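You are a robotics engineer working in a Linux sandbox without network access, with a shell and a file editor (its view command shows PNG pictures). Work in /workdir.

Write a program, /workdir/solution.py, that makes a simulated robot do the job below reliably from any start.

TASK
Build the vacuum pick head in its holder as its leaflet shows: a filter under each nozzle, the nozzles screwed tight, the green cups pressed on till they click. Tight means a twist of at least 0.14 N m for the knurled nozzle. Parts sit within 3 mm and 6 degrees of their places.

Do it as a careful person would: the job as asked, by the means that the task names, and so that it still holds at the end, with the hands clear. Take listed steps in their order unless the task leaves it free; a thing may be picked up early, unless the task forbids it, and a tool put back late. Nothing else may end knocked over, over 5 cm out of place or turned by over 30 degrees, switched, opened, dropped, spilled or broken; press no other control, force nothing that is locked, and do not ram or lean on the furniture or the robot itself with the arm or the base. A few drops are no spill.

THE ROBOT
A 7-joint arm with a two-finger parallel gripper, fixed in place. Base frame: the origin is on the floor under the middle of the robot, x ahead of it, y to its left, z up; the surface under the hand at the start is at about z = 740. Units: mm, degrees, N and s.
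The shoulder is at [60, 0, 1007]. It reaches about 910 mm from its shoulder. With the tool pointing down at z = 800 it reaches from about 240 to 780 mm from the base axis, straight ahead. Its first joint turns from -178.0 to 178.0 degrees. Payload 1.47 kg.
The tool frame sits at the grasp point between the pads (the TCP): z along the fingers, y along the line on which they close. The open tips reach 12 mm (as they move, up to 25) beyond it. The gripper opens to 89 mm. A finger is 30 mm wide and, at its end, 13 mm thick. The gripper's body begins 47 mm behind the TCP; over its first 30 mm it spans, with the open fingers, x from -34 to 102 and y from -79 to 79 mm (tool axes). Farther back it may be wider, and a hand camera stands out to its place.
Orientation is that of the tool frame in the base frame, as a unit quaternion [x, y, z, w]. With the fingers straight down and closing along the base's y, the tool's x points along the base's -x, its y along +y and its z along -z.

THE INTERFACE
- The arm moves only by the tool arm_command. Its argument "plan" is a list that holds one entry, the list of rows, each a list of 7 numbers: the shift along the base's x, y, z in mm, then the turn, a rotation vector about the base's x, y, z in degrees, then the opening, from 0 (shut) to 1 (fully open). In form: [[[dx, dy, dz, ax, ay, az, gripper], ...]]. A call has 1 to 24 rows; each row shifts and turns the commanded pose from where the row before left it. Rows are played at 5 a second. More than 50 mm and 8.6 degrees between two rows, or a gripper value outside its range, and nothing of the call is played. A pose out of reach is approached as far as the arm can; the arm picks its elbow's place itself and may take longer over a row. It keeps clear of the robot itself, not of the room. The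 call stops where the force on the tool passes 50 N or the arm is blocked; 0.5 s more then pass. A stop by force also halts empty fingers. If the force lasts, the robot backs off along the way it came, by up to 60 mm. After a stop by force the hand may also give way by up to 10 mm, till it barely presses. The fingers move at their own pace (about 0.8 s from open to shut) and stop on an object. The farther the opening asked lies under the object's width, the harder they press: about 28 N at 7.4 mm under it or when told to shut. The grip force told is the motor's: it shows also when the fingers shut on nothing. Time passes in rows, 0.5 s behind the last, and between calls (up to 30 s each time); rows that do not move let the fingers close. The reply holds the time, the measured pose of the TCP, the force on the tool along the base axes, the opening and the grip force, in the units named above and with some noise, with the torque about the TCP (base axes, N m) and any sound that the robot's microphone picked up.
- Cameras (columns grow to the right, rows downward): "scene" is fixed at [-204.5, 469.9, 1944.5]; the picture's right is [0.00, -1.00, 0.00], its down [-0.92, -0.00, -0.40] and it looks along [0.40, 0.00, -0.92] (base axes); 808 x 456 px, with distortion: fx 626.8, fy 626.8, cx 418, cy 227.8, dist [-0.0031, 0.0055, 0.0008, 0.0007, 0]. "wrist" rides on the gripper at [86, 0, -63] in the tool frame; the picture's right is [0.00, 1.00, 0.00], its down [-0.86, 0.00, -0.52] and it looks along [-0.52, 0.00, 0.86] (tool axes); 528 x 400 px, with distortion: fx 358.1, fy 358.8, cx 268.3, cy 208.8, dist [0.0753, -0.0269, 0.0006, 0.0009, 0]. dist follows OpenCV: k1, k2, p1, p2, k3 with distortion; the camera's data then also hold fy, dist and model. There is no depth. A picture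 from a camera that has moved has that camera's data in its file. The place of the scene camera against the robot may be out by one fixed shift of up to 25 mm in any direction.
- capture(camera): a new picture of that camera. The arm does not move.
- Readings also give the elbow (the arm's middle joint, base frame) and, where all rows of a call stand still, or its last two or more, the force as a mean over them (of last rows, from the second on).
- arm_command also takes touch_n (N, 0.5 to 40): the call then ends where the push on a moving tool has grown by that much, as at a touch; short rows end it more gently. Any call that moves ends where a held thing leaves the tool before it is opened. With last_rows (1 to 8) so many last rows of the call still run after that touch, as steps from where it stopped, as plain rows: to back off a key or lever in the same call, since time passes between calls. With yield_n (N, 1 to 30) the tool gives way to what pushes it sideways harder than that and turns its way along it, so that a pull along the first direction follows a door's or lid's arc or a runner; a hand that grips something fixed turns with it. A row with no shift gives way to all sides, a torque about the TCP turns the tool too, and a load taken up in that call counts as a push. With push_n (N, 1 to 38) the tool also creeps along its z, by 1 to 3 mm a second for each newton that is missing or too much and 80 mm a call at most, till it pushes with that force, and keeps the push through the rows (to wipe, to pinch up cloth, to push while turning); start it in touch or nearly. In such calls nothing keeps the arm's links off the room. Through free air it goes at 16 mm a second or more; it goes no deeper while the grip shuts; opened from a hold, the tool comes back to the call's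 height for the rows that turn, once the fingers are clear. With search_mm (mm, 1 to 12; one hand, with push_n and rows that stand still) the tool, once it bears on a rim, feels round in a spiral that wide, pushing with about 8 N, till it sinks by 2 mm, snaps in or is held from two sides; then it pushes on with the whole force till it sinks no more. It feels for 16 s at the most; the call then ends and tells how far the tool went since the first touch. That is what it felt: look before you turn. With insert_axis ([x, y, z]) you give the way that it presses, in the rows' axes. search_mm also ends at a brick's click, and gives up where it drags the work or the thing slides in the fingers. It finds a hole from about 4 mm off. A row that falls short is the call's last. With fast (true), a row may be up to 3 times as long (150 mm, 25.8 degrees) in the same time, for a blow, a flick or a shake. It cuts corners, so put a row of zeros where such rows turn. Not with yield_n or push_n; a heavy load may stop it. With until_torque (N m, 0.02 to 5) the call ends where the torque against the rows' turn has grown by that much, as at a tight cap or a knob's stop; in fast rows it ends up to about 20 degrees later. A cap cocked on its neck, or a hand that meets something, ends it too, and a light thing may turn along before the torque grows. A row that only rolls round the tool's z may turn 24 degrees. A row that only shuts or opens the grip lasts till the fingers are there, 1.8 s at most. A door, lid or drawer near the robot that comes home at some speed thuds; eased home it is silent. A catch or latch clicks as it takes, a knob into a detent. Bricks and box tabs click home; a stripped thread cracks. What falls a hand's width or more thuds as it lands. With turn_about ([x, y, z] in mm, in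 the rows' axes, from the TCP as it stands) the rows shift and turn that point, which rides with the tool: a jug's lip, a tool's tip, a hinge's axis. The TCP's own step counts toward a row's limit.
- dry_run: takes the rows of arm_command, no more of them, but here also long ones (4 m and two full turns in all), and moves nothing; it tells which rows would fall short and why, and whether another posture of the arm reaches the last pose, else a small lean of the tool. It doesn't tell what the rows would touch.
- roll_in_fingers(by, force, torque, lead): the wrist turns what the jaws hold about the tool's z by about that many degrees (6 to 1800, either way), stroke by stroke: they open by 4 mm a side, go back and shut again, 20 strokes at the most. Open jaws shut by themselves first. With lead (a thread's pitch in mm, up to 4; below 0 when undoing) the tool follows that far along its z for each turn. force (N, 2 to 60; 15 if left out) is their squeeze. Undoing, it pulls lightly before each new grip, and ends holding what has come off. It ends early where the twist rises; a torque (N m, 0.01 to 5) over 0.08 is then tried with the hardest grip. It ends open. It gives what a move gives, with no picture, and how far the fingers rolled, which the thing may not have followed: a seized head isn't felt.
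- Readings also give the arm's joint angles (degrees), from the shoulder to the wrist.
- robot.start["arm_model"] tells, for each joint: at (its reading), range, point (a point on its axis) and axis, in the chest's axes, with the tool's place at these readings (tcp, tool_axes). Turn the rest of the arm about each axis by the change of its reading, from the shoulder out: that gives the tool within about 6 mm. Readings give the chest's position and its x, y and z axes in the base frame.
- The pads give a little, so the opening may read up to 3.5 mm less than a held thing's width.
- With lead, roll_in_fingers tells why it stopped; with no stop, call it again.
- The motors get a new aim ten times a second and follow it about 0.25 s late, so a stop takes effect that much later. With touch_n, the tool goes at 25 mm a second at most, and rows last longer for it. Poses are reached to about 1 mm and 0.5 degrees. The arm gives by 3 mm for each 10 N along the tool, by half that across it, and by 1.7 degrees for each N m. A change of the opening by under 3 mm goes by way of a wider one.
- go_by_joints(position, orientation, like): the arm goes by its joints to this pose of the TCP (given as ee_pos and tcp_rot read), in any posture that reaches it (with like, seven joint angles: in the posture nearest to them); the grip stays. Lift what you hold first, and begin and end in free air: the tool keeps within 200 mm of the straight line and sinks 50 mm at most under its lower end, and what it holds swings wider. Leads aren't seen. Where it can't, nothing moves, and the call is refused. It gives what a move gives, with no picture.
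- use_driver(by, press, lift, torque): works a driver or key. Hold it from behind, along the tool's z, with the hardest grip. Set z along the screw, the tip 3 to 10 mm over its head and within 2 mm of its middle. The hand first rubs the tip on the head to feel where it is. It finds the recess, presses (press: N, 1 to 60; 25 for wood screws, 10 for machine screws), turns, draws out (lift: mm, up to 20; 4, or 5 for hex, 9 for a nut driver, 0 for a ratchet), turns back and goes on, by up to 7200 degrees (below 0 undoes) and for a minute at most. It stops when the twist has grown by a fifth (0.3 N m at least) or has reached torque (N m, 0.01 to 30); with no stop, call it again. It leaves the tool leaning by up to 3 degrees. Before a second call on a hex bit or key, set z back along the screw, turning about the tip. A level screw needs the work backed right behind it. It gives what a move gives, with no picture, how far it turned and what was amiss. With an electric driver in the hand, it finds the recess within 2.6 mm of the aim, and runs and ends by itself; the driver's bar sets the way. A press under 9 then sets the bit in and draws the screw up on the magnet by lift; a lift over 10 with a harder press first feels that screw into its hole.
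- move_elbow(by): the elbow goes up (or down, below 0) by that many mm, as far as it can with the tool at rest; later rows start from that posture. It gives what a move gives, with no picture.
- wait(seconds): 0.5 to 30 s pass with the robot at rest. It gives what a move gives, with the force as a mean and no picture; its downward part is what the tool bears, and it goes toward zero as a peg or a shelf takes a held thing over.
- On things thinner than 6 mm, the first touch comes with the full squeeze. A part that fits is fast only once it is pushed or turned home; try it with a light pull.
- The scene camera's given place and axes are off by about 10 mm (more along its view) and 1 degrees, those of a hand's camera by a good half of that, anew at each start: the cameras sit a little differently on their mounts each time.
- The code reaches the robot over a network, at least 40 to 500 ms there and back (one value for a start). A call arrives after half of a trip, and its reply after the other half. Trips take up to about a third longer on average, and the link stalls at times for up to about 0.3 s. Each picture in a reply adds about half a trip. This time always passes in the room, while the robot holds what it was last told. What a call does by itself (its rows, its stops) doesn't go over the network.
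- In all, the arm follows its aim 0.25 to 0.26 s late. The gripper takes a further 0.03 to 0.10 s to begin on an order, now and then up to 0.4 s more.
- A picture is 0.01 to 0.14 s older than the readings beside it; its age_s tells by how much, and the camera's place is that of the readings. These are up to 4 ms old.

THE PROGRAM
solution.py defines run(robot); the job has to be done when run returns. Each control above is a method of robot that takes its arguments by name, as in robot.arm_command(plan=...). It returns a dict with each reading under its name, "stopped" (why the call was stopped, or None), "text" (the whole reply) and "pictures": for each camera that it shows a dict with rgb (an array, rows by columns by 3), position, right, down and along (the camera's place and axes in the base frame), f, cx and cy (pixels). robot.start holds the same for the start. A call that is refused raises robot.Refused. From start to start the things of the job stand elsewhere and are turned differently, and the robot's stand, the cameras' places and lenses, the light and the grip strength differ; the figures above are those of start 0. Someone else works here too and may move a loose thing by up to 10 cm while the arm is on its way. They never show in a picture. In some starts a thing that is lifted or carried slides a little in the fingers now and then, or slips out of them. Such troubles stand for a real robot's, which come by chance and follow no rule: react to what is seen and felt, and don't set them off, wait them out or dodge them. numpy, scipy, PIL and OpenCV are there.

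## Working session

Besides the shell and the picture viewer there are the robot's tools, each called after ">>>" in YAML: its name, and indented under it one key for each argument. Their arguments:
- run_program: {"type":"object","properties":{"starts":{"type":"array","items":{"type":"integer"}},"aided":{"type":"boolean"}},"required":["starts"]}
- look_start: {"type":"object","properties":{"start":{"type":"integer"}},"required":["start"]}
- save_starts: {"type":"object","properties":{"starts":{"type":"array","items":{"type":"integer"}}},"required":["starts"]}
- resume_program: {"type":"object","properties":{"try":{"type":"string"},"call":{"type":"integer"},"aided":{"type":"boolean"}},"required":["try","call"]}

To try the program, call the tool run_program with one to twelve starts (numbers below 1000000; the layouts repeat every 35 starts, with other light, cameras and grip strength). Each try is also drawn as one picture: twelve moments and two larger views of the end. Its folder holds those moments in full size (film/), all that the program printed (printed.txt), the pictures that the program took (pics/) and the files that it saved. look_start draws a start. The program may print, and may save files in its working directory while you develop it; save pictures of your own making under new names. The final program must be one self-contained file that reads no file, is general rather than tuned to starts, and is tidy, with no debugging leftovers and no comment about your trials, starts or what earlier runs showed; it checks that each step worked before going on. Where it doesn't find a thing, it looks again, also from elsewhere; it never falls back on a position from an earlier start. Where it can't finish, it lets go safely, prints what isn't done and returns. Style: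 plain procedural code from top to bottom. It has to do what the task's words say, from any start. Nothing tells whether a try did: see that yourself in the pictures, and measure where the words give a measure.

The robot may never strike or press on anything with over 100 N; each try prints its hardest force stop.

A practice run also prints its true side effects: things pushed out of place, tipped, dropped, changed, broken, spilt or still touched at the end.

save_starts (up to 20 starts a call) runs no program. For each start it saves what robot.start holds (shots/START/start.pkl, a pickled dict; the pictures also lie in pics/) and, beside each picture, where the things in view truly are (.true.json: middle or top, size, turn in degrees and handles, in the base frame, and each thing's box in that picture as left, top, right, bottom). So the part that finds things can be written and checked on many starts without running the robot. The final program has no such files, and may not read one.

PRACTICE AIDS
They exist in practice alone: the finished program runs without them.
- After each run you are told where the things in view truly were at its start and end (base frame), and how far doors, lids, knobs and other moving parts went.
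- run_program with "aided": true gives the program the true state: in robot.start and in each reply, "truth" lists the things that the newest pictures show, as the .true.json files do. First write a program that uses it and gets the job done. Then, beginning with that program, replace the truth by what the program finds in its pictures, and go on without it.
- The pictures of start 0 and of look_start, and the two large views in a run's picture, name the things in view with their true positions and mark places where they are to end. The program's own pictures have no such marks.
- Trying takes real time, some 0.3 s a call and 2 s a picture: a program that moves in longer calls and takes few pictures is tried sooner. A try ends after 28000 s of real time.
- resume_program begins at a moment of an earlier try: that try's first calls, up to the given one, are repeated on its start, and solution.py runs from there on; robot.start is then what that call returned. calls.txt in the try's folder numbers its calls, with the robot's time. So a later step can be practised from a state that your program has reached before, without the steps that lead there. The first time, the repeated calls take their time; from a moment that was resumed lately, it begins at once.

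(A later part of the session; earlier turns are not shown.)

```bash
cd /workdir && ls && cat mk.sh && wc src/*.py && cat src/a_base.py
```

```text
lib0.py
mk.sh
pics
runs
shots
solution.py
src
start0
tmp
#!/bin/sh
cd /workdir; cat src/a_base.py src/b_find.py src/c_plan.py src/d_move.py src/e_build.py $@ > solution.py; python3 -m pyflakes solution.py 2>/dev/null; python3 -c "import solution"
  312  1985 14435 src/a_base.py
  127   861  6252 src/b_find.py
  226  1669 11127 src/c_plan.py
  181   906  7441 src/d_move.py
   26   135  1375 src/dev_survey.py
  252  1360 10093 src/e_build.py
   66   471  3987 src/z_dev.py
   16    66   446 src/z_slip.py
 1206  7453 55156 total
import contextlib
import functools
import itertools

import cv2
import numpy as np
from scipy.ndimage import map_coordinates
from scipy.spatial import cKDTree
from scipy.spatial.transform import Rotation

UP = np.array([0.0, 0.0, 1.0])
SHOULDER = np.array([60.0, 0.0, 1007.0])
BENCH = 740.0
CAMERA = np.array([86.0, 0.0, -63.0])
CAMERA_AXES = np.array([[0.0, 1.0, 0.0], [-0.8558, 0.0, -0.5173], [-0.5173, 0.0, 0.8558]])

# The round parts as convex pieces, each a list of (radius, height above the bottom).
PROFILES = {
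    'filter': [[(5.2, 0), (6, 0.8), (6, 23.2), (5.2, 24)]],
    'nozzle': [[(14, 0), (14.6, 1.5), (14.6, 23), (12.9, 29)], [(5.5, 29), (5.5, 40)], [(3.2, 40), (3.2, 49)]],
    'cup': [[(7.7, 0), (7.7, 9)], [(7.7, 9), (11, 12), (8, 15)], [(8, 15), (11, 18), (8, 21)],
            [(8, 21), (10.7, 25.5), (10.7, 26)]],
}
HEIGHT = {'body': 58.0, 'filter': 24.0, 'nozzle': 49.0, 'cup': 26.0}
BOSSES = (0.0, -56.0, 56.0)
GAP = 10.0
HOVER = 55.0
RADIUS = {'body': 17.0, 'filter': 6.0, 'nozzle': 15.0, 'cup': 10.6}
SEAT = {'body': 10.0, 'filter': 48.0, 'nozzle': 52.5, 'cup': 88.2}
DEPTH = {'body': 18.0, 'filter': 10.0, 'nozzle': 20.0, 'cup': 10.0}
TORQUE = 0.25
SCREW_TRAVEL = 3.7
COUNT = {'body': 1, 'filter': 3, 'nozzle': 3, 'cup': 3}
BOUNDS = ((450, -220), (450, 330), (-390, 330), (-390, 160))
PITCH = 1.5
OPEN = 88.7
BENCH_COLOUR = np.array([113.0, 139.0, 124.0])
SURVEY = ((0, 110, -50, 400, 0), (170, 60, -80, 400, 0), (0, 0, -90, 340, 0), (-190, 0, -100, 400, 0),
          (-180, 0, -170, 400, 15), (0, 0, -180, 340, 25), (180, 0, -190, 400, 15), (190, 0, -260, 400, 0),
          (0, 0, -270, 340, 0), (-170, 60, -280, 400, 0), (0, 110, -310, 400, 0))
SEARCHES = ((0.4, 0), (1.5, -50))
CLOSE_UP = ((45, 0, -90, 185, 0), (0, 0, -180, 185, 0), (-45, 0, -270, 185, 0))
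INSPECTION = ((25, 0, -90, 270, 0), (0, -25, -180, 270, 0), (-25, 0, -270, 270, 0))


# ---------------------------------------------------------------- geometry

def unit(v):
    return v / (np.linalg.norm(v) + 1e-12)


def turn(axis, degrees):
    return Rotation.from_rotvec(np.asarray(axis, float) * degrees, degrees=True).as_matrix()


def angle_between(a, b):
    return np.degrees(np.arccos(np.clip(unit(a) @ unit(b), -1, 1)))


def swing(a, b):
    """The shortest rotation that takes direction a to direction b."""
    axis = np.cross(a, b)
    return turn(unit(axis) if np.linalg.norm(axis) > 1e-9 else [1, 0, 0], angle_between(a, b))


def heading(v):
    return np.degrees(np.arctan2(v[1], v[0]))


def corners(low, high):
    return np.array(list(itertools.product(*zip(low, high))), float)


def ring(radius, z, x=0.0):
    a = np.linspace(0, 2 * np.pi, 32, endpoint=False)
    return np.stack([x + radius * np.cos(a), radius * np.sin(a), np.full(32, z)], 1)


def placed(thing, points):
    return np.asarray(points, float) @ thing['R'].T + thing['p']


@functools.cache
def outline_pieces(kind):
    """Convex pieces of a thing, each with the picture channel in which it stands out."""
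    if kind == 'holder':
        pieces = [('blue', corners((-110, -42, 0), (110, 42, 10))), ('white', corners((-30, -30, 10), (30, 30, 25)))]
        for x in (-66.4, 66.4):
            for y0, y1, top in ((-26, 26, 38), (-26, -17.7, 47.5), (17.7, 26, 47.5)):
                pieces.append(('white', corners((x - 8.8, y0, 10), (x + 8.8, y1, top))))
        return pieces
    if kind == 'body':
        return [('light', corners((-80, -17, 48), (80, 17, 48)))]
    channels = ['dark', 'none', 'none'] if kind == 'nozzle' else ['yellow'] * 4
    return [(channel, np.vstack([ring(*r) for r in piece])) for channel, piece in zip(channels, PROFILES[kind])]


def hand_boxes(width):
    """The gripper as boxes (low corner, high corner) in the tool frame: fingers first."""
    half, tip = width / 2, np.interp(width, [33, 44, 62, 89], [25, 23.8, 20, 12.4])
    boxes = [((-15, half, -12), (15, half + 13, tip)), ((-15, -half - 13, -12), (15, -half, tip)),
             ((-15, half, -47), (15, half + 24, tip - 24)), ((-15, -half - 24, -47), (15, -half, tip - 24)),
             ((-15, -half - 45, -90), (15, half + 45, -35)), ((-34, -52, -150), (34, 52, -47)),
             ((0, -18, -110), (94, 18, -57)), ((0, -18, -110), (104, 18, -72)),
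             ((-68, -20, -125), (0, 20, -68)), ((-55, -55, -300), (55, 55, -150))]
    return np.array(boxes, float)


# ---------------------------------------------------------------- pictures

def as_view(picture, width=89.0):
    """A picture with its camera, and the colour channels in which the things are told apart."""
    u, _, vt = np.linalg.svd(np.array([picture['right'], picture['down'], picture['along']], float))
    view = dict(given=(np.array(picture['position'], float), u @ vt), width=width,
                f=np.array([picture['f'], picture.get('fy', picture['f'])]),
                centre=np.array([picture['cx'], picture['cy']]),
                dist=np.array(picture.get('dist', np.zeros(5)), float), rgb=picture['rgb'])
    view['place'], view['axes'] = view['given']
    view['R'] = view['axes'].T @ CAMERA_AXES
    view['p'] = view['place'] - view['R'] @ CAMERA
    return view


def bench_colour(views):
    rgb = np.concatenate([v['rgb'][::4, ::4].reshape(-1, 3) for v in views]).astype(float)
    r, g, b = rgb.T
    return np.median(rgb[(g > 1.06 * r) & (g > b) & (b > 0.6 * g) & (g > 50)], 0)


def add_colours(view, bench):
    """Balances the picture on the bench's colour and adds the channels and colour masks."""
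    rgb = cv2.GaussianBlur((view['rgb'] * (BENCH_COLOUR / bench)).astype(np.float32), (0, 0), 0.7)
    r, g, b = cv2.split(rgb)
    total = r + g + b + 30

    def above(x, level, span):
        return np.clip(0.5 + (x - level) / span, 0, 1)

    yellowish = above((np.maximum(r, g) - b) / total, 0.16, 0.06)
    reddish = above((r - g) / total, 0.0, 0.03)
    view.update(blue=b - g, white=r - b, light=r, dark=-g, yellow=0.6 * np.maximum(r, g) - b,
                is_holder=above((b - r) / total, 0.09, 0.08) * above((b - g) / total, 0.03, 0.04),
                is_bench=above((2 * g - r - b) / total, 0.06, 0.03) * (1 - yellowish) * above(g, 45, 10),
                is_grey=above(-abs(2 * g - r - b) / total, -0.05, 0.03) * above(r, 105, 30),
                is_filter=yellowish * reddish, is_cup=yellowish * (1 - reddish),
                is_nozzle=above(-rgb.max(2), -68, 24) * (1 - yellowish) * above((r - b) / total, -0.09, 0.04))


def correct(view, mount):
    """Moves the camera by the mount's error: a shift and a turn in the camera's own axes."""
    place, axes = view['given']
    view['place'], view['axes'] = place + mount[:3] @ axes, turn(mount[3:], 1) @ axes


def project(view, points):
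    q = (points - view['place']) @ view['axes'].T
    depth = np.maximum(q[..., 2], 1.0)
    x, y = np.clip(q[..., 0] / depth, -1.2, 1.2), np.clip(q[..., 1] / depth, -1.2, 1.2)
    k1, k2, p1, p2, k3 = view['dist']
    r = x * x + y * y
    s = 1 + r * (k1 + r * (k2 + r * k3))
    return np.stack([x * s + 2 * p1 * x * y + p2 * (r + 2 * x * x),
                     y * s + p1 * (r + 2 * y * y) + 2 * p2 * x * y], -1) * view['f'] + view['centre']


def silhouette(view, clouds):
    mask = np.zeros(view['rgb'].shape[:2], np.uint8)
    for cloud in clouds:
        cv2.fillConvexPoly(mask, cv2.convexHull(np.round(project(view, cloud) * 16).astype(np.int32)), 1, shift=4)
    return mask


def mask_fingers(view):
    boxes = hand_boxes(view['width'])[:4]
    view['clear'] = 1.0 - silhouette(view, [placed(view, corners(*box)) for box in boxes]).astype(np.float32)


def lookup(image, pixels):
    return map_coordinates(image, [pixels[..., 1], pixels[..., 0]], order=1)


def top_view(views, channel, grid):
    """What each view shows at the points of a level grid, and whether it shows them at all."""
    values, seen = [], []
    for view in views:
        pixels = project(view, grid).astype(np.float32)
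        clear = view.get('clear', np.ones(view['rgb'].shape[:2], np.float32))
        seen.append(cv2.remap(clear, pixels, None, cv2.INTER_LINEAR))
        values.append(cv2.remap(view[channel], pixels, None, cv2.INTER_LINEAR) * seen[-1])
    return np.array(values), np.array(seen)


def level_grid(frame, reach_x, reach_y, z, step):
    x, y = np.meshgrid(np.arange(-reach_x, reach_x + 1, step), np.arange(-reach_y, reach_y + 1, step))
    return placed(frame, np.stack([x, y, np.full(x.shape, z)], -1))


def best_match(image, grid, pattern, reach, yaws):
    """Slides and turns a pattern over a top view. Gives the score, the place and the axes."""
    step = np.linalg.norm(grid[0, 1] - grid[0, 0])
    x, y = np.meshgrid(*[np.arange(-(reach // step), reach // step + 1) * step] * 2)
    best = (-np.inf, None, None)
    for yaw in yaws:
        c, s = np.cos(np.radians(yaw)), np.sin(np.radians(yaw))
        kernel = sum(weight * area / area.sum() for weight, area in pattern(x * c + y * s, y * c - x * s))
        score = cv2.filter2D(image.astype(np.float32), -1, kernel.astype(np.float32), borderType=cv2.BORDER_CONSTANT)
        if score.max() > best[0]:
            best = (score.max(), grid.reshape(-1, 3)[score.argmax()], turn(UP, yaw + heading(grid[0, 1] - grid[0, 0])))
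    return best


def outline(view, thing):
    """Points of a thing's outline in a view: in its own frame, as pixels, their normals and channels."""
    pieces = outline_pieces(thing['kind'])
    hulls = []
    for _, cloud in pieces:
        pixels = project(view, placed(thing, cloud))
        order = cv2.convexHull(pixels.astype(np.float32), returnPoints=False)[:, 0]
        order = np.append(order, order[0])
        edges = np.diff(pixels[order], axis=0)
        lengths = np.linalg.norm(edges, axis=1) + 1e-9
        hulls.append((cloud[order], pixels[order][:-1], edges[:, ::-1] * [1, -1] / lengths[:, None], lengths))
    points, normals, channels = [], [], []
    for k, (cloud, _, outward, lengths) in enumerate(hulls):
        ends = np.append(0, np.cumsum(lengths))
        marks = np.arange(0.5, ends[-1], 1.5 if thing['kind'] in PROFILES else 5.0)
        edge = np.searchsorted(ends, marks) - 1
        here = cloud[edge] + (cloud[edge + 1] - cloud[edge]) * ((marks - ends[edge]) / lengths[edge])[:, None]
        beyond = project(view, placed(thing, here)) + outward[edge] * 0.7
        keep = (lookup(view['clear'], beyond) > 0.99) & (pieces[k][0] != 'none') & (here[:, 2] >= thing.get('sunk', 0))
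        for j, (_, pixels, sides, _) in enumerate(hulls):
            if j > k or j < k and pieces[j][0] == pieces[k][0]:
                keep &= (beyond @ sides.T - (pixels * sides).sum(1)).max(1) > 0
        points.append(here[keep])
        normals.append(outward[edge][keep])
        channels += [pieces[k][0]] * keep.sum()
    points = np.concatenate(points)
    return points, project(view, placed(thing, points)), np.concatenate(normals), np.array(channels)


def find_edges(view, thing, reach):
    """Looks across the expected outline for the real one. Offsets are nan where there is none."""
    points, pixels, normals, channels = outline(view, thing)
    steps = np.arange(-reach - 1.5, reach + 1.6, 0.5)
    across = np.zeros((len(points), len(steps)))
    for name in set(channels):
        rows = channels == name
        across[rows] = lookup(view[name], pixels[rows, None] + steps[:, None] * normals[rows, None])
    fall = across[:, :-4] - across[:, 4:]
    k = fall.argmax(1).clip(1, fall.shape[1] - 2)
    a, b, c = (fall[np.arange(len(k)), k + j] for j in (-1, 0, 1))
    offsets = steps[2:-2][k] + 0.25 * (a - c) / np.minimum(a - 2 * b + c, -1e-6)
    offsets[(b < 8) | (a > b) | (c > b)] = np.nan
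    return points, pixels, normals, offsets, channels


def fit(views, thing, freedom, reaches=(6, 3, 2), axes=np.eye(3), mount=None):
    """Fits a thing's pose to its outlines in the views, and with it the camera's mount if that is given.

    freedom is how far the pose may be off: three shifts and three turns along the given axes.
    The score is the share of the outline that the pictures bear out.
    """
    def moved(x):
        if mount is not None:
            mount[:] = x[8:]
            for view in views:
                correct(view, mount)
        return dict(thing, p=thing['p'] + axes @ x[:3], R=turn(axes @ x[3:6], 1) @ thing['R'])

    def misses(x):
        now = moved(x)
        return np.concatenate([((project(view, placed(now, points)) - pixels) * normals).sum(1) - offsets
                               + x[6 + (channels == 'white')]
                               for view, (points, pixels, normals, offsets, channels) in zip(views, edges)])

    stiffness = np.diag(np.array([*freedom, 0.5, 0.5] + ([] if mount is None else [10, 10, 10, 1, 1, 1])) ** -2.0)
    x = np.append(np.zeros(8), [] if mount is None else mount)
    for reach in reaches:
        edges = [find_edges(view, moved(x), reach) for view in views]
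        miss = misses(x)
        found, step = np.isfinite(miss), np.zeros(len(x))
        slope = np.array([misses(x + nudge) - miss for nudge in np.eye(len(x)) * 0.01])[:, found] / 0.01
        for _ in range(10):
            weighted = slope / ((reach / 4) ** 2 + (miss[found] + step @ slope) ** 2)
            step = -np.linalg.solve(weighted @ slope.T + stiffness, weighted @ miss[found] + stiffness @ x)
        x = x + step
    miss = misses(x)
    return dict(moved(x), score=(abs(miss) < 1).sum() / max(len(miss), 20), bias=x[6:8], miss=miss)


# ---------------------------------------------------------------- finding the things

def holder_pattern(x, y):
    x, y = abs(x), abs(y)
    plate = (x < 110) & (y < 42)
    white = (x < 30) & (y < 30) & (np.hypot(x, y) > 21) | (abs(x - 66) < 9) & (y < 26)
    return [(1, plate & ~white), (-0.5, white), (-1, (x < 125) & (y < 57) & ~plate)]


def match_holder(views, around, reach):
    """The holder's rough pose, with its y pointing away from the robot."""
    grid = level_grid(dict(p=around, R=np.eye(3)), reach, reach, 10, 3)
    blue, seen = top_view(views, 'is_holder', grid)
    score, p, R = best_match(blue.sum(0) / (seen.sum(0) + 0.1), grid, holder_pattern, 140, range(0, 180, 3))
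    if R[:, 1] @ (p - SHOULDER) < 0:
        R = turn(UP, 180) @ R
    return dict(kind='holder', p=p - 10 * UP, R=R, score=score)


def on_level(view, pixel, z):
    d = np.append((np.array(pixel) - view['centre']) / view['f'], 1) @ view['axes']
    return view['place'] + d * (z - view['place'][2]) / d[2]
```

```bash
cd /workdir && cat src/b_find.py src/c_plan.py
```

```text
def agreement(views, channel, grid):
    """The share of the views that show a colour at each point of a grid."""
    values, seen = top_view(views, channel, grid)
    return values.sum(0) / (seen.sum(0) + 0.3)


def views_of(views, spot, count=6):
    """The nearest views that show a spot."""
    showing = [view for view in views if lookup(view['clear'], project(view, spot[None]))[0] > 0.99]
    return sorted(showing, key=lambda view: np.linalg.norm(view['place'] - spot))[:count]


def middle(part):
    return placed(part, [0, 0, HEIGHT[part['kind']] / 2])


def bar_pattern(x, y):
    x, y = abs(x), abs(y)
    bar = (x < 80) & (y < 17)
    bosses = np.minimum(np.hypot(x, y), np.hypot(x - 56, y)) < 13
    return [(1, bar & ~bosses), (-0.6, (x < 80) & (y < 25) & ~bar), (-0.4, (x < 90) & (y < 17) & ~bar)]


def find_body(views, holder):
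    grid = level_grid(holder, 480, 340, 48, 2.5)
    grey = agreement(views, 'is_grey', grid) ** 2
    for _ in range(3):
        _, p, R = best_match(grey, grid, bar_pattern, 95, range(0, 180, 4))
        body = fit(views_of(views, p, 8), dict(kind='body', p=p - 48 * UP, R=R), [10, 10, 5, 0.02, 0.02, 5], (7, 4, 2, 2))
        if body['score'] > 0.65:
            return [body]
        grey[np.linalg.norm(grid - p, axis=2) < 45] = 0
    return []


def fit_round_part(views, kind, spot):
    """Tries a part standing, on its head and lying every way, and gives the pose that fits best."""
    floor = spot - 11 * UP
    poses = [(floor, np.eye(3))] + [(floor + HEIGHT[kind] * UP, turn([1, 0, 0], 180))] * (kind == 'cup')
    for yaw in range(0, 180 if kind == 'filter' else 360, 45):
        R = turn(UP, yaw) @ turn([0, 1, 0], 90)
        poses.append((floor + RADIUS[kind] * UP - 13 * R[:, 2], R))
    best = dict(score=-1)
    for p, R in poses:
        lying = abs(R[2, 2]) < 0.5
        if lying and best['score'] > 0.8 and abs(best['R'][2, 2]) > 0.5:
            break
        freedom = [5, 5, 5, 5, 5, 25] if lying else [5, 5, 5, 0.02, 0.02, 0.02]
        part = fit(views, dict(kind=kind, p=p, R=R), freedom, (10, 8, 8, 5, 3, 2))
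        best = max(best, part, key=lambda candidate: candidate['score'])
    return best


def stands_alone(views, part):
    """Whether the part's colour ends at its outline, as that of a plug on its hose does not."""
    spills = []
    for view in views:
        _, pixels, normals, _ = outline(view, part)
        spills.append((lookup(view['is_' + part['kind']], pixels + 4 * normals) > 0.5).sum() / (len(pixels) + 1))
    return part['kind'] == 'nozzle' or np.median(spills) < 0.03


def find_round_parts(views, holder, kind, count):
    """The parts of one kind that fit best among the spots on the bench which have their colour."""
    grids = np.array([level_grid(holder, 400, 340, z, 2) for z in (10, 22)])
    ground = np.maximum(agreement(views, 'is_bench', grids[0]), agreement(views, 'is_holder', grids[0]))
    on_bench = cv2.blur(ground, (41, 41)) > 0.25
    votes = np.array([cv2.GaussianBlur(agreement(views, 'is_' + kind, grid), (0, 0), RADIUS[kind] / 4) * on_bench
                      for grid in grids])
    parts = []
    for _ in range(15):
        if votes.max() < 0.45 or sum(part['score'] > 0.87 for part in parts) >= count:
            break
        spot = grids.reshape(-1, 3)[votes.argmax()]
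        votes[np.linalg.norm(grids[..., :2] - spot[:2], axis=3) < RADIUS[kind] + 8] = 0
        near = views_of(views, spot)
        if len(near) < 2:
            continue
        part = fit_round_part(near, kind, spot)
        new = all(np.linalg.norm(middle(part) - middle(other)) > 10 for other in parts)
        if new and part['score'] > (0.82 if kind == 'filter' else 0.62) and stands_alone(near, part):
            parts.append(part)
    return sorted(parts, key=lambda part: -part['score'])[:count]


def settled(part, holder):
    """The part set exactly on the bench or on the holder's plate, if it was found about there."""
    height = placed(part, surface(part['kind']))[:, 2].min() - holder['p'][2]
    gap = min(height, height - 10, key=abs)
    return dict(part, p=part['p'] - gap * UP) if abs(gap) < 3 else part


def foot_pattern(x, y):
    along, behind = abs(x) < 210, (y > 0) & (y < 16)
    return [(1, along & (y < 0) & (y > -10)), (-1, along & behind), (0.2, ~along & (abs(x) < 225) & behind)]


def find_leaflet(views, holder):
    """The middle of the leaflet's foot line, with y pointing the way that it leans."""
    grid = level_grid(holder, 480, 340, 0, 2.5)[136:]
    green = np.minimum(agreement(views, 'is_bench', grid) * 3, 1)
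    ahead = heading(holder['R'][:, 0]) - heading(grid[0, 1] - grid[0, 0])
    score, p, R = best_match(green, grid, foot_pattern, 230, ahead + np.arange(-20, 20.1, 1))
    return dict(kind='leaflet', p=p, R=R, score=score)


def find_clutter(views, holder, leaflet, parts):
    """The top points of the low fixtures, which no view shows the bench through, and spots of bare bench."""
    grid = level_grid(holder, 480, 340, 0, 3)
    bare = (top_view(views, 'is_bench', grid)[0].max(0) > 0.7).astype(np.uint8)
    wide = cv2.morphologyEx(bare, cv2.MORPH_OPEN, np.ones((7, 7)))
    bench = cv2.fillConvexPoly(np.zeros_like(bare), cv2.convexHull(cv2.findNonZero(wide)), 1)
    for part in parts:
        cells = ((placed(part, surface(part['kind'])) - grid[0, 0]) @ holder['R'][:, :2] / 3).round().astype(np.int32)
        bare |= cv2.dilate(cv2.fillConvexPoly(np.zeros_like(bare), cv2.convexHull(cells), 1), np.ones((7, 7)))
    on_holder = (abs((grid - holder['p']) @ holder['R'])[..., :2] < [114, 46]).all(2)
    on_leaflet = (abs((grid - leaflet['p']) @ leaflet['R'] - [0, 145, 0])[..., :2] < [216, 150]).all(2)
    points, tops = grid[(bare == 0) & (cv2.erode(bench, np.ones((5, 5))) > 0) & ~on_holder & ~on_leaflet], []
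    for _ in range(24):
        points = points + 3 * UP
        open_air = np.max([lookup(v['is_bench'] * v['clear'], project(v, points)) for v in views], 0) > 0.7
        tops.append(points[open_air] - 1.5 * UP)
        points = points[~open_air]
    roomy = cv2.erode(bare * ~on_leaflet * ~on_holder, cv2.getStructuringElement(cv2.MORPH_ELLIPSE, (31, 31)), borderValue=0)
    return np.concatenate(tops + [points]), grid[::3, ::3][roomy[::3, ::3] > 0]


# ---------------------------------------------------------------- planning

def tool_axes(yaw, along=-UP):
    """The axes of a tool that points along a direction while its camera looks toward yaw."""
    return swing(-UP, along) @ turn(UP, yaw) @ np.diag([-1.0, 1.0, -1.0])


def wrist_turn(p, R):
    """About the angle of the last joint in one or many poses of the tool."""
    yaw = np.arctan2(-R[..., 1, 0] - R[..., 0, 1], R[..., 1, 1] - R[..., 0, 0])
    return np.degrees(np.arctan2(p[..., 1], p[..., 0] - SHOULDER[0]) - yaw) % 360 - 180


def stretch(p, R):
    """The distance from the shoulder to the wrist joint in one or many poses of the tool."""
    d = p - 247 * R[..., 2] - SHOULDER
    along = (d * R[..., 2]).sum(-1)
    return np.hypot(along, np.sqrt((d * d).sum(-1) - along ** 2) - 76)


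def between(start, end, step):
    """Poses from one pose to another, a row apart, turning the way that the last joint allows."""
    (p0, R0), (p1, R1) = start, end
    yaw0, yaw1 = (heading(p - SHOULDER) - 180 - wrist_turn(p, R) for p, R in (start, end))
    spin = abs(yaw1 - yaw0) + angle_between(R0[:, 2], R1[:, 2])
    count = int(max(np.linalg.norm(p1 - p0) / step, spin / 7.5)) + 1
    return [(p0 + s * (p1 - p0), tool_axes(yaw0 + s * (yaw1 - yaw0), R0[:, 2] + s * (R1[:, 2] - R0[:, 2])))
            for s in np.arange(1, count + 1) / count]


def box_surface(low, high, step=4.0):
    axes = [np.linspace(a, b, int((b - a) / step) + 2) for a, b in zip(low, high)]
    points = np.stack(np.meshgrid(*axes), -1).reshape(-1, 3)
    return points[(points[:, :2] == low[:2]).any(1) | (points == high).any(1)]


@functools.cache
def surface(kind):
    """Points on the surface of a thing, in its own frame."""
    if kind == 'holder':
        return np.vstack([box_surface(cloud.min(0), cloud.max(0)) for _, cloud in outline_pieces(kind)])
    if kind == 'leaflet':
        face = [(x, 145 * s - 4, 265 * s) for x in np.linspace(-214, 214, 54) for s in np.linspace(0, 1, 40)]
        sides = [(x, y, z) for x in (-214, 214) for y in range(0, 190, 8) for z in range(0, 266, 8) if z < 1.83 * y]
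        return np.array(face + sides)
    if kind == 'bounds':
        line = np.vstack([np.linspace(a, b, 35) for a, b in itertools.pairwise(BOUNDS)])
        return np.array([(x, y, z) for x, y in line for z in range(0, 340, 25)])
    if kind == 'body':
        bosses = [ring(9.75, z, x) for x in BOSSES for z in (52, 55, 58)]
        return np.vstack([box_surface((-80, -17, 28), (80, 17, 48)), *bosses, *(ring(20, z) for z in range(0, 28, 4))])
    radii, heights = np.concatenate(PROFILES[kind]).T
    return np.vstack([ring(np.interp(z, heights, radii), z)[::2] for z in np.linspace(0, HEIGHT[kind], 14)])


def without(things, one):
    return [thing for thing in things if thing is not one]


def obstacles(w, but=None):
    things = without(w['fixtures'] + w['loose'] + w['built'], but)
    return np.vstack([w['clutter']] + [placed(thing, surface(thing['kind'])) for thing in things])


def clearance(w, points, p, R, boxes):
    """The least distance, up to 15 mm, of boxes that ride on the tool from the bench and from some points."""
    low, high = boxes[:, 0], boxes[:, 1]
    heights = p[2] + np.minimum(low * R[2], high * R[2]).sum(1) - w['holder']['p'][2]
    room = min(15, heights[:2].min() + 3, heights[2:].min())
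    local = R.T @ points.T - (p @ R)[:, None]
    for a, b in boxes:
        if room > 1:
            near = local[:, (local[2] > a[2] - room) & (local[2] < b[2] + room) & (abs(local[1]) < max(-a[1], b[1]) + room)]
            gap = np.maximum(np.maximum(a[:, None] - near, near - b[:, None]), 0)
            room = np.sqrt((gap * gap).sum(0).min(initial=room ** 2))
    return room


@functools.cache
def holds(kind):
    """The ways for a part to sit between the pads: its pose in the tool frame, its width and a cost."""
    contact, wanted, least = {'filter': (np.arange(1, 24), 8, 5), 'nozzle': (np.arange(2, 23), 12, 8),
                              'cup': (np.array([12, 18, 25.5]), 13, 6), 'body': (np.arange(29, 48), 16, 10)}[kind]
    shifts = range(-28, 29, 7) if kind == 'body' else range(-15, 16, 3)
    tilts = range(-20, 21, 10) if kind == 'body' else range(-170, 171, 10)
    found = []
    for tilt, x, z in itertools.product(tilts, shifts, range(9, 36, 2)):
        R = turn([0, 1, 0], 180 - tilt)
        p = np.array([x, 0, z]) - R[:, 2] * contact.mean()
        line = p + np.outer(contact, R[:, 2])
        on_pad = ((abs(line[:, 0]) < 14) | (kind == 'body')) & (line[:, 2] < 23.5)
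        if on_pad.any() and np.ptp(contact[on_pad]) >= least:
            cost = 0.5 * abs(wanted - np.ptp(contact[on_pad])) + 0.3 * abs(line[on_pad, 0].mean())
            cost += 0.1 * min(abs(tilt), 30) + 4 * (tilt > 30) + 0.02 * abs(z - 17)
            found.append(dict(kind=kind, p=p, R=R, width=2 * RADIUS[kind], cost=cost))
    for x, z in itertools.product(range(-12, 13, 4), (17, 20) * (kind != 'body')):
        p = np.array([x, -HEIGHT[kind] / 2, z])
        found.append(dict(kind=kind, p=p, R=turn([1, 0, 0], -90), width=HEIGHT[kind], cost=15 + 0.5 * abs(x)))
    return sorted(found, key=lambda hold: hold['cost'])


def alike(part):
    """All the poses that a part's symmetry makes the same as its own, as arrays of places and axes."""
    spins = np.array([turn(UP, a) for a in range(0, 360, 180 if part['kind'] == 'body' else 10)])
    ends = [(part['p'], part['R'])]
    if part['kind'] == 'filter':
        ends.append((placed(part, HEIGHT['filter'] * UP), part['R'] @ turn([1, 0, 0], 180)))
    return np.repeat([p for p, _ in ends], len(spins), 0), np.concatenate([R @ spins for _, R in ends])


def tool_for(p, R, hold):
    """The pose of the tool that has a part with this hold in one or many poses."""
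    axes = R @ hold['R'].T
    return p - axes @ hold['p'], axes


def in_hand(p, R, hold):
    """The part as it stands with this hold in a pose of the tool."""
    return dict(kind=hold['kind'], p=p + R @ hold['p'], R=R @ hold['R'])


def tip_height(w, p, R):
    return p[..., 2] + 25 * R[..., 2, 2] - 15 * abs(R[..., 2, 0]) - w['holder']['p'][2]


def reachable(w, poses, hold):
    """The poses of the tool in reach and above the bench for a hold, each with a cost, the cheapest first."""
    if (poses[1][:, 2] @ hold['R'][2]).min() > -0.48:
        return []
    p, R = tool_for(*poses, hold)
    reach = np.max([stretch(p, R), stretch(p - HOVER * R[..., 2], R), stretch(p + HOVER * UP, R)], 0)
    outward = R[:, :2, 2] @ unit((p[0] - SHOULDER)[:2])
    costs = abs(wrist_turn(p, R)) / 100 + (reach - 625).clip(0) / 3 + 25 * (1 + R[:, 2, 2])
    costs += (420 - reach).clip(0) * np.hypot(*R[:, :2, 2].T) / 10 + 15 * (outward - 0.35).clip(0)
    good = (R[:, 2, 2] < -0.48) & (tip_height(w, p, R) > 0) & (reach < 644) & (abs(wrist_turn(p, R)) < 155)
    return [(costs[k], p[k], R[k]) for k in np.argsort(costs) if good[k]]


def roomiest(w, points, options, hold, limit):
    """Of some poses of the tool, the cheapest under a limit once its nearness to other things is counted."""
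    boxes = hand_boxes(hold['width'] + GAP)
    boxes[:, 0, 2] -= HOVER
    best = (limit, None)
    for cost, p, R in options:
        if cost < best[0]:
            room = clearance(w, points, p, R, boxes)
            cost += 40 / max(room, 0.1) - 40 / 15
            if room > 1.5 and cost < best[0]:
                best = (cost, (p, R))
    return best


def plan_move(w, part, goal, limit):
    """A hold with which a part can be both picked up and put down at the goal, and its poses at both ends."""
    points = obstacles(w, part)
    near = [points[np.linalg.norm((points - end['p'])[:, :2], axis=1) < 150 + 2 * (points - end['p'])[:, 2].clip(0)]
            for end in (part, goal)]
    starts, ends = alike(part), alike(goal)
    best = None
    for hold in holds(part['kind']):
        if hold['cost'] > limit:
            break
        picks = reachable(w, starts, hold)
        puts = picks and reachable(w, ends, hold)
        if not puts:
            continue
        pick_cost, pick_at = roomiest(w, near[0], picks, hold, limit - hold['cost'] - puts[0][0])
        put_cost, put_at = roomiest(w, near[1], puts if pick_at else [], hold, limit - hold['cost'] - pick_cost)
        if put_at:
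            best = dict(cost=hold['cost'] + pick_cost + put_cost, part=part, hold=hold, goal=goal,
                        start=in_hand(*pick_at, hold), end=dict(goal, **in_hand(*put_at, hold)))
            limit = best['cost'] - 1
    return best


def free_spots(w, part):
    """A few spots of bare bench in easy reach, well apart from all things and from each other."""
    spots, chosen = w['spots'], []
    room = cKDTree(obstacles(w, part)[:, :2]).query(spots[:, :2])[0].clip(0, 80)
    worth = room - 0.3 * (abs(np.linalg.norm((spots - SHOULDER)[:, :2], axis=1) - 500) - 50).clip(0)
    worth -= 0.05 * np.linalg.norm(spots - part['p'], axis=1) + 1000 * (room < (90 if part['kind'] == 'body' else 30))
    while len(chosen) < 3 and worth.max(initial=-1000) > -100:
        chosen.append(spots[worth.argmax()])
        worth[np.linalg.norm(spots - chosen[-1], axis=1) < 90] = -1000
    return chosen


def raise_move(w, part, goal, spots, limit):
    """The cheapest move that brings a part upright: to the goal, or to a free spot if it is too small for that."""
    if part['kind'] == 'cup' or abs(part['R'][2, 2]) > 0.9:
        return plan_move(w, part, goal, limit)
    best = None
    for spot in spots:
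        best = plan_move(w, part, dict(goal, p=spot + 1.5 * UP), best['cost'] - 1 if best else limit) or best
    return best


def lay_move(w, part, goal, limit):
    """A move that lays a part on a free spot in such a way that it can be brought upright from there."""
    kind, spots, best = part['kind'], free_spots(w, part)[:2], None
    others = dict(w, loose=without(w['loose'], part))
    for spot, yaw in itertools.product(spots, range(0, 180 if kind == 'filter' else 360, 30)):
        R = turn(UP, yaw) @ turn([0, 1, 0], 90)
        lying = dict(kind=kind, p=spot + RADIUS[kind] * UP - 13 * R[:, 2], R=R, laid_at=[spot])
        second = raise_move(others, lying, goal, [spot], min(limit, 55))
        above = dict(lying, p=lying['p'] + 9 * abs(part['R'][2, 2]) * UP)
        first = second and plan_move(w, part, above, limit - second['cost'])
        if first:
            best = dict(first, cost=first['cost'] + second['cost'])
            limit = best['cost'] - 2
    return best


def next_move(w, parts, goal):
    """The cheapest move of any of these parts to the goal or, if all lie badly, to a better place on the way."""
    best = None
    for part in sorted(parts, key=lambda part: -part['R'][2, 2]):
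        spots = free_spots(w, part) + part.get('laid_at', [])
        best = raise_move(w, part, goal, spots, best['cost'] - 1 if best else 70) or best
    if best and (best['cost'] < 45 or 'laid_at' in best['part']) or goal['kind'] == 'body':
        return best
    for part in parts:
        best = lay_move(w, part, goal, best['cost'] + 10 * (best['goal'] is goal) if best else 120) or best
    return best
```

```bash
cd /workdir && cat src/d_move.py src/e_build.py
```

```text
# ---------------------------------------------------------------- moving and looking

def command(w, control, **arguments):
    w['reply'] = getattr(w['robot'], control)(**arguments)
    w['heard'] += ''.join(line for line in w['reply']['text'].splitlines() if line.startswith('heard'))
    return w['reply']['stopped']


def pose(w):
    return np.array(w['reply']['ee_pos']) + w['offset'], Rotation.from_quat(w['reply']['tcp_rot']).as_matrix()


def play(w, poses, **options):
    """Moves through poses, a row each unless that is too far. Gives the reason if the arm was stopped."""
    rows = []
    for (p0, R0), (p1, R1) in itertools.pairwise([pose(w)] + poses):
        step = np.append(p1 - p0, Rotation.from_matrix(R1 @ R0.T).as_rotvec(degrees=True))
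        count = int(max(np.linalg.norm(step[:3]) / 49, np.linalg.norm(step[3:]) / 8.5)) + 1
        rows += [np.append(step / count, w['opening'] / OPEN).tolist()] * count
    for k in range(0, len(rows), 24):
        stopped = command(w, 'arm_command', plan=[rows[k:k + 24]], **options)
        if stopped:
            return stopped


def straight(w, p, R, step=15, **options):
    return play(w, between(pose(w), (p, R), step) + [(p, R)] * 2, **options)


def shift(w, by, step=15, **options):
    p, R = pose(w)
    return straight(w, p + by, R, step, **options)


def set_fingers(w, opening):
    w['opening'] = opening
    play(w, [pose(w)])


def raised(p, R, z):
    """A pose at another height, drawn toward the robot if it would be out of reach there."""
    p = np.array([p[0], p[1], z])
    while stretch(p, R) > 644:
        p -= 4 * unit((p - SHOULDER) * [1, 1, 0])
    return p, R


def raise_elbow(w):
    if abs(w['reply']['joint angles'][2]) > 40:
        with contextlib.suppress(w['robot'].Refused):
            command(w, 'move_elbow', by=150)


def travel(w, p, R, hold=None):
    """Goes up, across and down to a pose, as low as the hand and what it holds clear all things."""
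    raise_elbow(w)
    start, points = pose(w), obstacles(w)
    boxes = hand_boxes(max(w['opening'], w['reply']['grip_width']))
    if hold:
        load = placed(hold, surface(hold['kind']))
        boxes = np.append(boxes, [[load.min(0), load.max(0)]], 0)
    for z in max(start[0][2], p[2]) + np.arange(0, 300, 12):
        across = raised(*start, z), raised(p, R, z)
        if z > BENCH + 300 or all(clearance(w, points, *q, boxes) > 11 for q in between(*across, 12)):
            break
    legs = itertools.pairwise([start, *across, (p, R)])
    poses = [q for a, b in legs for q in between(a, b, 25 if hold else 45) + [b]]
    stopped = play(w, poses + [(p, R)]) or raise_elbow(w)
    if not stopped and 1.5 < np.linalg.norm(pose(w)[0] - p):
        stopped = straight(w, p, R)
    return stopped or (np.linalg.norm(pose(w)[0] - p) > 5 and 'the arm fell short')


def straighten_arm(w):
    """Brings a twisted upper arm back upright, high over the bench, so that no joint runs into its limit."""
    if abs(w['reply']['joint angles'][2]) < 35:
        return
    if pose(w)[0][2] < BENCH + 230:
        travel(w, *view_pose(w, 0, -40, -180, 340, 0))
    (p, R), joints = pose(w), w['reply']['joint angles']
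    like = [heading(p - SHOULDER), joints[1], 0, joints[3], 0, joints[5], wrist_turn(p, R)]
    with contextlib.suppress(w['robot'].Refused):
        command(w, 'go_by_joints', position=w['reply']['ee_pos'], orientation=w['reply']['tcp_rot'], like=np.array(like).tolist())


def view_pose(w, x, y, yaw, distance, least_lean):
    """A pose in reach from which the hand camera looks at a point of the bench, given in the holder's frame."""
    target = placed(w['holder'], [x, y, 0])
    outward = unit((target - SHOULDER) * [1, 1, 0])
    for lean in np.radians(range(least_lean, 60, 5)):
        R = tool_axes(heading(w['holder']['R'][:, 1]) + yaw, outward * np.sin(lean) - UP * np.cos(lean))
        p = target - R @ (CAMERA + CAMERA_AXES[2] * distance)
        p[2] = max(p[2], BENCH + 240 * (distance > 300))
        if stretch(p, R) < 635:
            break
    return p, R


def snapshot(w):
    view = as_view(w['robot'].capture(camera='wrist')['pictures']['wrist'], w['reply']['grip_width'])
    w['offset'] = view['p'] - w['reply']['ee_pos']
    return view


def prepared(w, view):
    add_colours(view, w['bench'])
    correct(view, w['mount'])
    mask_fingers(view)
    return view


def look(w):
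    return prepared(w, snapshot(w))


def tour(w, stations):
    """Takes a picture from each of some poses, in the order that turns the wrist least."""
    poses = sorted((view_pose(w, *station) for station in stations), key=lambda q: wrist_turn(*q))
    views = []
    for p, R in poses[::-1] if wrist_turn(*pose(w)) > 0 else poses:
        straighten_arm(w)
        travel(w, p, R)
        views.append(snapshot(w))
    return views


def holder_from_above(w, enough):
    """The holder's rough pose in the scene camera. The arm moves aside unless the match is good enough."""
    bearing, matches = heading(pose(w)[0] - SHOULDER), []
    for side in (0, 35, -35):
        if side:
            p = SHOULDER + turn(UP, bearing + side) @ [360, 0, 50]
            straight(w, p, tool_axes(bearing + side - 180 - wrist_turn(*pose(w))), 45)
        scene = as_view(w['robot'].capture(camera='scene')['pictures']['scene'])
        add_colours(scene, BENCH_COLOUR)
        matches.append(match_holder([scene], on_level(scene, scene['centre'], BENCH), 450))
        if matches[-1]['score'] > enough:
            break
    return max(matches, key=lambda match: match['score'])


def find_holder(w, enough):
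    """Finds the holder from above, then with the hand camera, whose mount is measured on it. Gives the views."""
    w['holder'] = holder_from_above(w, enough)
    views = tour(w, SURVEY)
    w['bench'], w['mount'] = bench_colour(views), np.zeros(6)
    rough = match_holder([prepared(w, view) for view in views], w['holder']['p'], 200)
    w['holder'] = fit(views, rough, [20, 20, 20, 0.01, 0.01, 5], (14, 8, 4, 2, 2), mount=w['mount'])
    if w['holder']['score'] < 0.45:
        return None
    views += [prepared(w, view) for view in tour(w, CLOSE_UP)]
    w['holder'] = fit(views, w['holder'], [5, 5, 5, 0.01, 0.01, 2], (6, 3, 2, 2), mount=w['mount'])
    return views[:len(SURVEY)]


def find_parts(w, views):
    """Notes all loose parts that the views show, and what stands around them."""
    views, holder = [prepared(w, view) for view in views], w['holder']
    built = [part['kind'] for part in w['built']]
    w['loose'] = [] if built else find_body(views, holder)
    for kind in PROFILES:
        w['loose'] += find_round_parts(views, holder, kind, 3 - built.count(kind))
    w['loose'] = [settled(part, holder) for part in w['loose']]
    w['fixtures'] = w['fixtures'] or [holder, find_leaflet(views, holder), dict(holder, kind='bounds')]
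    w['clutter'], w['spots'] = find_clutter(views, holder, w['fixtures'][1], w['loose'])


def release(w):
    """Opens the hand wide. Anything still in it is first lowered until it rests."""
    if not w['opening'] and w['reply']['grip_width'] > 5:
        shift(w, (BENCH - pose(w)[0][2]) * UP, 4, touch_n=3)
        set_fingers(w, min(w['reply']['grip_width'] + GAP, OPEN))
        shift(w, -HOVER * pose(w)[1][:, 2])
    set_fingers(w, OPEN)


def survey(w, spread=1.0, aside=0):
    release(w)
    find_parts(w, tour(w, [(x * spread, y * spread + aside, *rest) for x, y, *rest in SURVEY]))


# ---------------------------------------------------------------- picking and putting

def holding(w, hold):
    return abs(w['reply']['grip_width'] - hold['width']) < 4.5


def let_go(w, hold):
    """Opens the fingers a little and draws the hand back."""
    set_fingers(w, hold['width'] + GAP)
    shift(w, -HOVER * pose(w)[1][:, 2])


def seen_again(views, part, least):
    """The part as new pictures show it near its known pose, or None if the last of them doesn't."""
    spin = 8 if part['R'][2, 2] ** 2 < 0.5 or part['kind'] == 'body' else 0.02
    seen = fit(views[-1:], part, [4, 4, 0.02, 0.02, 0.02, spin], (12, 6, 3, 2))
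    return fit(views, seen, [2, 2, 0.02, 0.02, 0.02, spin], (4, 2)) if seen['score'] > least else None


def pick(w, part, hold):
    """Takes a part between the pads and lifts it. Gives the hold as measured, or None if the part isn't there."""
    p, R = tool_for(part['p'], part['R'], hold)
    set_fingers(w, hold['width'] + GAP)
    if travel(w, p - HOVER * R[:, 2], R):
        return None
    above = look(w)
    part = seen_again([above], part, 0.45)
    if not part:
        return None
    p, R = tool_for(part['p'], part['R'], hold)
    low = tip_height(w, p, R) < 2
    straight(w, p - HOVER * R[:, 2], R)
    blocked = straight(w, p + 3 * low * UP, R, 4, touch_n=4)
    if low and not blocked:
        shift(w, -7 * UP, 0.7, touch_n=2)
    if part['kind'] != 'body':
        part = seen_again([above, look(w)], part, 0.25)
    if part and not blocked and np.linalg.norm(tool_for(part['p'], part['R'], hold)[0] - p) < 3:
        set_fingers(w, 0)
    if w['opening'] or not holding(w, hold):
        let_go(w, hold)
        return None
    p, R = pose(w)
    x, _, z = (part['p'] - p) @ R
    shift(w, HOVER * UP, 10)
    return dict(hold, p=np.array([x, hold['p'][1], z])) if holding(w, hold) else None


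def after_slide(w, hold):
    """The hold as a new picture shows it, since a carried part may have slid along its axis or otherwise."""
    view = look(w)
    part = in_hand(view['p'], view['R'], hold)
    seen = fit([view], part, [0.05, 0.2, 4, 0.02, 0.1, 0.02], (14, 8, 4, 3), part['R'])
    if seen['score'] < 0.55:
        seen = fit([view], part, [4, 0.2, 4, 0.02, 10, 0.02], (20, 14, 8, 4, 3), part['R'])
    elif np.linalg.norm(seen['p'] - part['p']) < 1:
        return hold
    if seen['score'] < 0.55:
        return hold
    return dict(hold, p=(seen['p'] - view['p']) @ view['R'], R=view['R'].T @ seen['R'])


def put_down(w, hold, end):
    """Sets the held part down on the bench. Tells whether it was still held there."""
    p, R = tool_for(end['p'], end['R'], hold)
    travel(w, p + 20 * UP, R, hold)
    if not holding(w, hold):
        return False
    shift(w, (p[2] - 4 - pose(w)[0][2]) * UP, 1.2, touch_n=2.5)
    part = in_hand(*pose(w), hold)
    let_go(w, hold)
    drop = placed(end, surface(end['kind']))[:, 2].min() - w['holder']['p'][2]
    w['loose'].append(dict(end, p=np.append(part['p'][:2], end['p'][2] - drop)))
    return True


def aim(w, p, R):
    """Goes to a pose, and again while it is missed by more than half a millimetre."""
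    for _ in range(4):
        straight(w, p, R, 8)
        if np.linalg.norm((pose(w)[0] - p)[:2]) < 0.5:
            break


def put_in(w, hold, end):
    """Lowers the held part into its seat, feeling for it if need be. Tells whether it got there."""
    kind = hold['kind']
    p, R = tool_for(end['p'], end['R'], hold)
    if travel(w, p + (DEPTH[kind] + 22) * UP, R, hold) or not holding(w, hold):
        return False
    if kind != 'body':
        hold = after_slide(w, hold)
        p, R = tool_for(end['p'], end['R'], hold)
    highest = p[2] + (7 if kind == 'body' else 3)
    aim(w, p + (DEPTH[kind] + 5) * UP, R)
    w['heard'] = ''
    shift(w, (p[2] - 2 - pose(w)[0][2]) * UP, 1.2, touch_n=12 if kind == 'cup' else 8)
    if pose(w)[0][2] > highest and 'snap' not in w['heard'] and holding(w, hold):
        play(w, [pose(w)] * 2, push_n=10, search_mm=4, insert_axis=[0, 0, -1])
    if kind == 'cup' and 'snap' not in w['heard'] and pose(w)[0][2] < highest:
        shift(w, -8 * UP, 1, touch_n=22)
    return holding(w, hold) and ('snap' in w['heard'] if kind == 'cup' else pose(w)[0][2] < highest)


# ---------------------------------------------------------------- building

def screw_tight(w, nozzle):
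    """Turns a nozzle on its boss until the twist is reached. One that binds too early is undone again."""
    hold = holds('nozzle')[0]
    _, grip_at = roomiest(w, obstacles(w), reachable(w, alike(nozzle), hold), hold, 100)
    if not grip_at or travel(w, grip_at[0] + HOVER * UP, grip_at[1]):
        return False
    tight, rolled = False, 0
    if not straight(w, *grip_at, 4, touch_n=4):
        for _ in range(4):
            tight = 'torque' in str(command(w, 'roll_in_fingers', by=1500, force=15, torque=TORQUE, lead=PITCH))
            rolled += abs(w['reply']['fingers rolled'])
            if tight:
                break
    if tight and rolled < 720:
        tight = False
        command(w, 'roll_in_fingers', by=-rolled - 180, force=30, lead=-PITCH)
    let_go(w, hold)
    return tight


def inspection(w):
    return [prepared(w, view) for view in tour(w, INSPECTION)]


def on_seat(views, goal):
    """The part that some views show on a seat or a little above it, or None."""
    kind = goal['kind']
    freedom = [2, 2, 5, 0.1, 0.1, 2] if kind == 'body' else [0.7, 0.7, 5, 0.02, 0.02, 0.02]
    seen = fit(views, dict(goal, sunk=(DEPTH[kind] + 1) * (kind == 'filter')), freedom, (12, 6, 3, 2))
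    cloud = placed(seen, surface(kind))
    coloured = kind == 'body' or np.mean([view['is_' + kind][silhouette(view, [cloud]) > 0].mean() for view in views]) > 0.3
    return seen if coloured and seen['score'] > 0.35 else None


def sits_right(seen, goal):
    return bool(seen) and np.linalg.norm(seen['p'] - goal['p']) < 5


def near_seat(w, goal):
    return [part for part in w['loose'] if part['kind'] == goal['kind'] and np.linalg.norm(part['p'] - goal['p']) < 20]


def take_stock(w, goal, *search):
    """Surveys the bench anew, and looks whether a part has stayed on the seat that it was meant for."""
    survey(w, *search)
    seen = not near_seat(w, goal) and on_seat(inspection(w), goal)
    if seen:
        w['loose'].append(seen)


def finish_step(w, hold, goal):
    """Lets go of a part in its seat, tightens it if it is a nozzle and looks whether it sits right."""
    let_go(w, hold)
    if goal['kind'] == 'nozzle':
        if not screw_tight(w, goal):
            return False
        goal = dict(goal, p=goal['p'] - SCREW_TRAVEL * UP)
    seen = goal['kind'] != 'body' and on_seat([look(w)], goal)
    if not sits_right(seen, goal):
        seen = on_seat(inspection(w), goal)
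    if sits_right(seen, goal):
        w['built'].append(seen if goal['kind'] == 'body' else goal)
    return sits_right(seen, goal)


def set_aside(w, hold, end):
    """Puts a part that missed its seat back on the bench, so that it can be taken anew."""
    shift(w, (DEPTH[hold['kind']] + 22) * UP, 5)
    spots = free_spots(w, end)
    return bool(spots) and put_down(w, hold, dict(end, p=spots[0]))


def build_step(w, goal):
    """Brings one of the loose parts to its seat, trying again as things turn out. Tells whether it is there."""
    searches = list(SEARCHES)
    for _ in range(12):
        straighten_arm(w)
        move = next_move(w, near_seat(w, goal) or [part for part in w['loose'] if part['kind'] == goal['kind']], goal)
        if not move and not searches:
            break
        hold = move and pick(w, move['start'], move['hold'])
        if not hold:
            take_stock(w, goal, *(() if move else searches.pop()))
            continue
        w['loose'] = without(w['loose'], move['part'])
        if move['goal'] is not goal:
            known = put_down(w, hold, move['end'])
        elif not put_in(w, hold, move['end']):
            known = holding(w, hold) and set_aside(w, hold, move['end'])
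        elif finish_step(w, hold, goal):
            return True
        else:
            known = False
        if not known:
            take_stock(w, goal)
    return False


def build_stage(w, kind):
    """Fits a part of one kind to each boss, then looks them over and redoes any that is amiss."""
    body = w['built'][0]
    goals = [dict(body, kind=kind, p=placed(body, [x, 0, SEAT[kind]])) for x in BOSSES]
    for _ in range(2):
        if not all(build_step(w, goal) for goal in goals):
            return False
        views = inspection(w)
        w['built'][0] = on_seat(views, body) or body
        amiss = [part for part in w['built'] if part['kind'] == kind and not sits_right(on_seat(views, part), part)]
        if not amiss:
            return True
        w['built'] = functools.reduce(without, amiss, w['built'])
        goals = [dict(part, p=part['p'] + SCREW_TRAVEL * (kind == 'nozzle') * UP) for part in amiss]
        take_stock(w, goals[0])
    return False


def build(w):
    views = find_holder(w, 0.42) or find_holder(w, 1.0)
    if not views:
        print('The holder was not found.')
        return
    find_parts(w, views)
    if build_step(w, dict(w['holder'], kind='body', p=placed(w['holder'], SEAT['body'] * UP))):
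        all(build_stage(w, kind) for kind in ('filter', 'nozzle', 'cup'))


def leave(w):
    """Sets down what may still be held, and lifts the open hand clear of the work."""
    release(w)
    p, R = pose(w)
    straight(w, *raised(p, R, max(p[2], BENCH + 260)))


def run(robot):
    w = dict(robot=robot, reply=robot.start, offset=np.zeros(3), opening=OPEN, heard='',
             fixtures=[], loose=[], built=[], clutter=np.zeros((0, 3)))
    try:
        build(w)
    except robot.Refused as refusal:
        print('A call was refused:', refusal)
    leave(w)
    built = [part['kind'] for part in w['built']]
    missing = [f'{count - built.count(kind)} x {kind}' for kind, count in COUNT.items() if built.count(kind) < count]
    print('Not done, still to be fitted: ' + ', '.join(missing) if missing else 'The pick head is built.')
```

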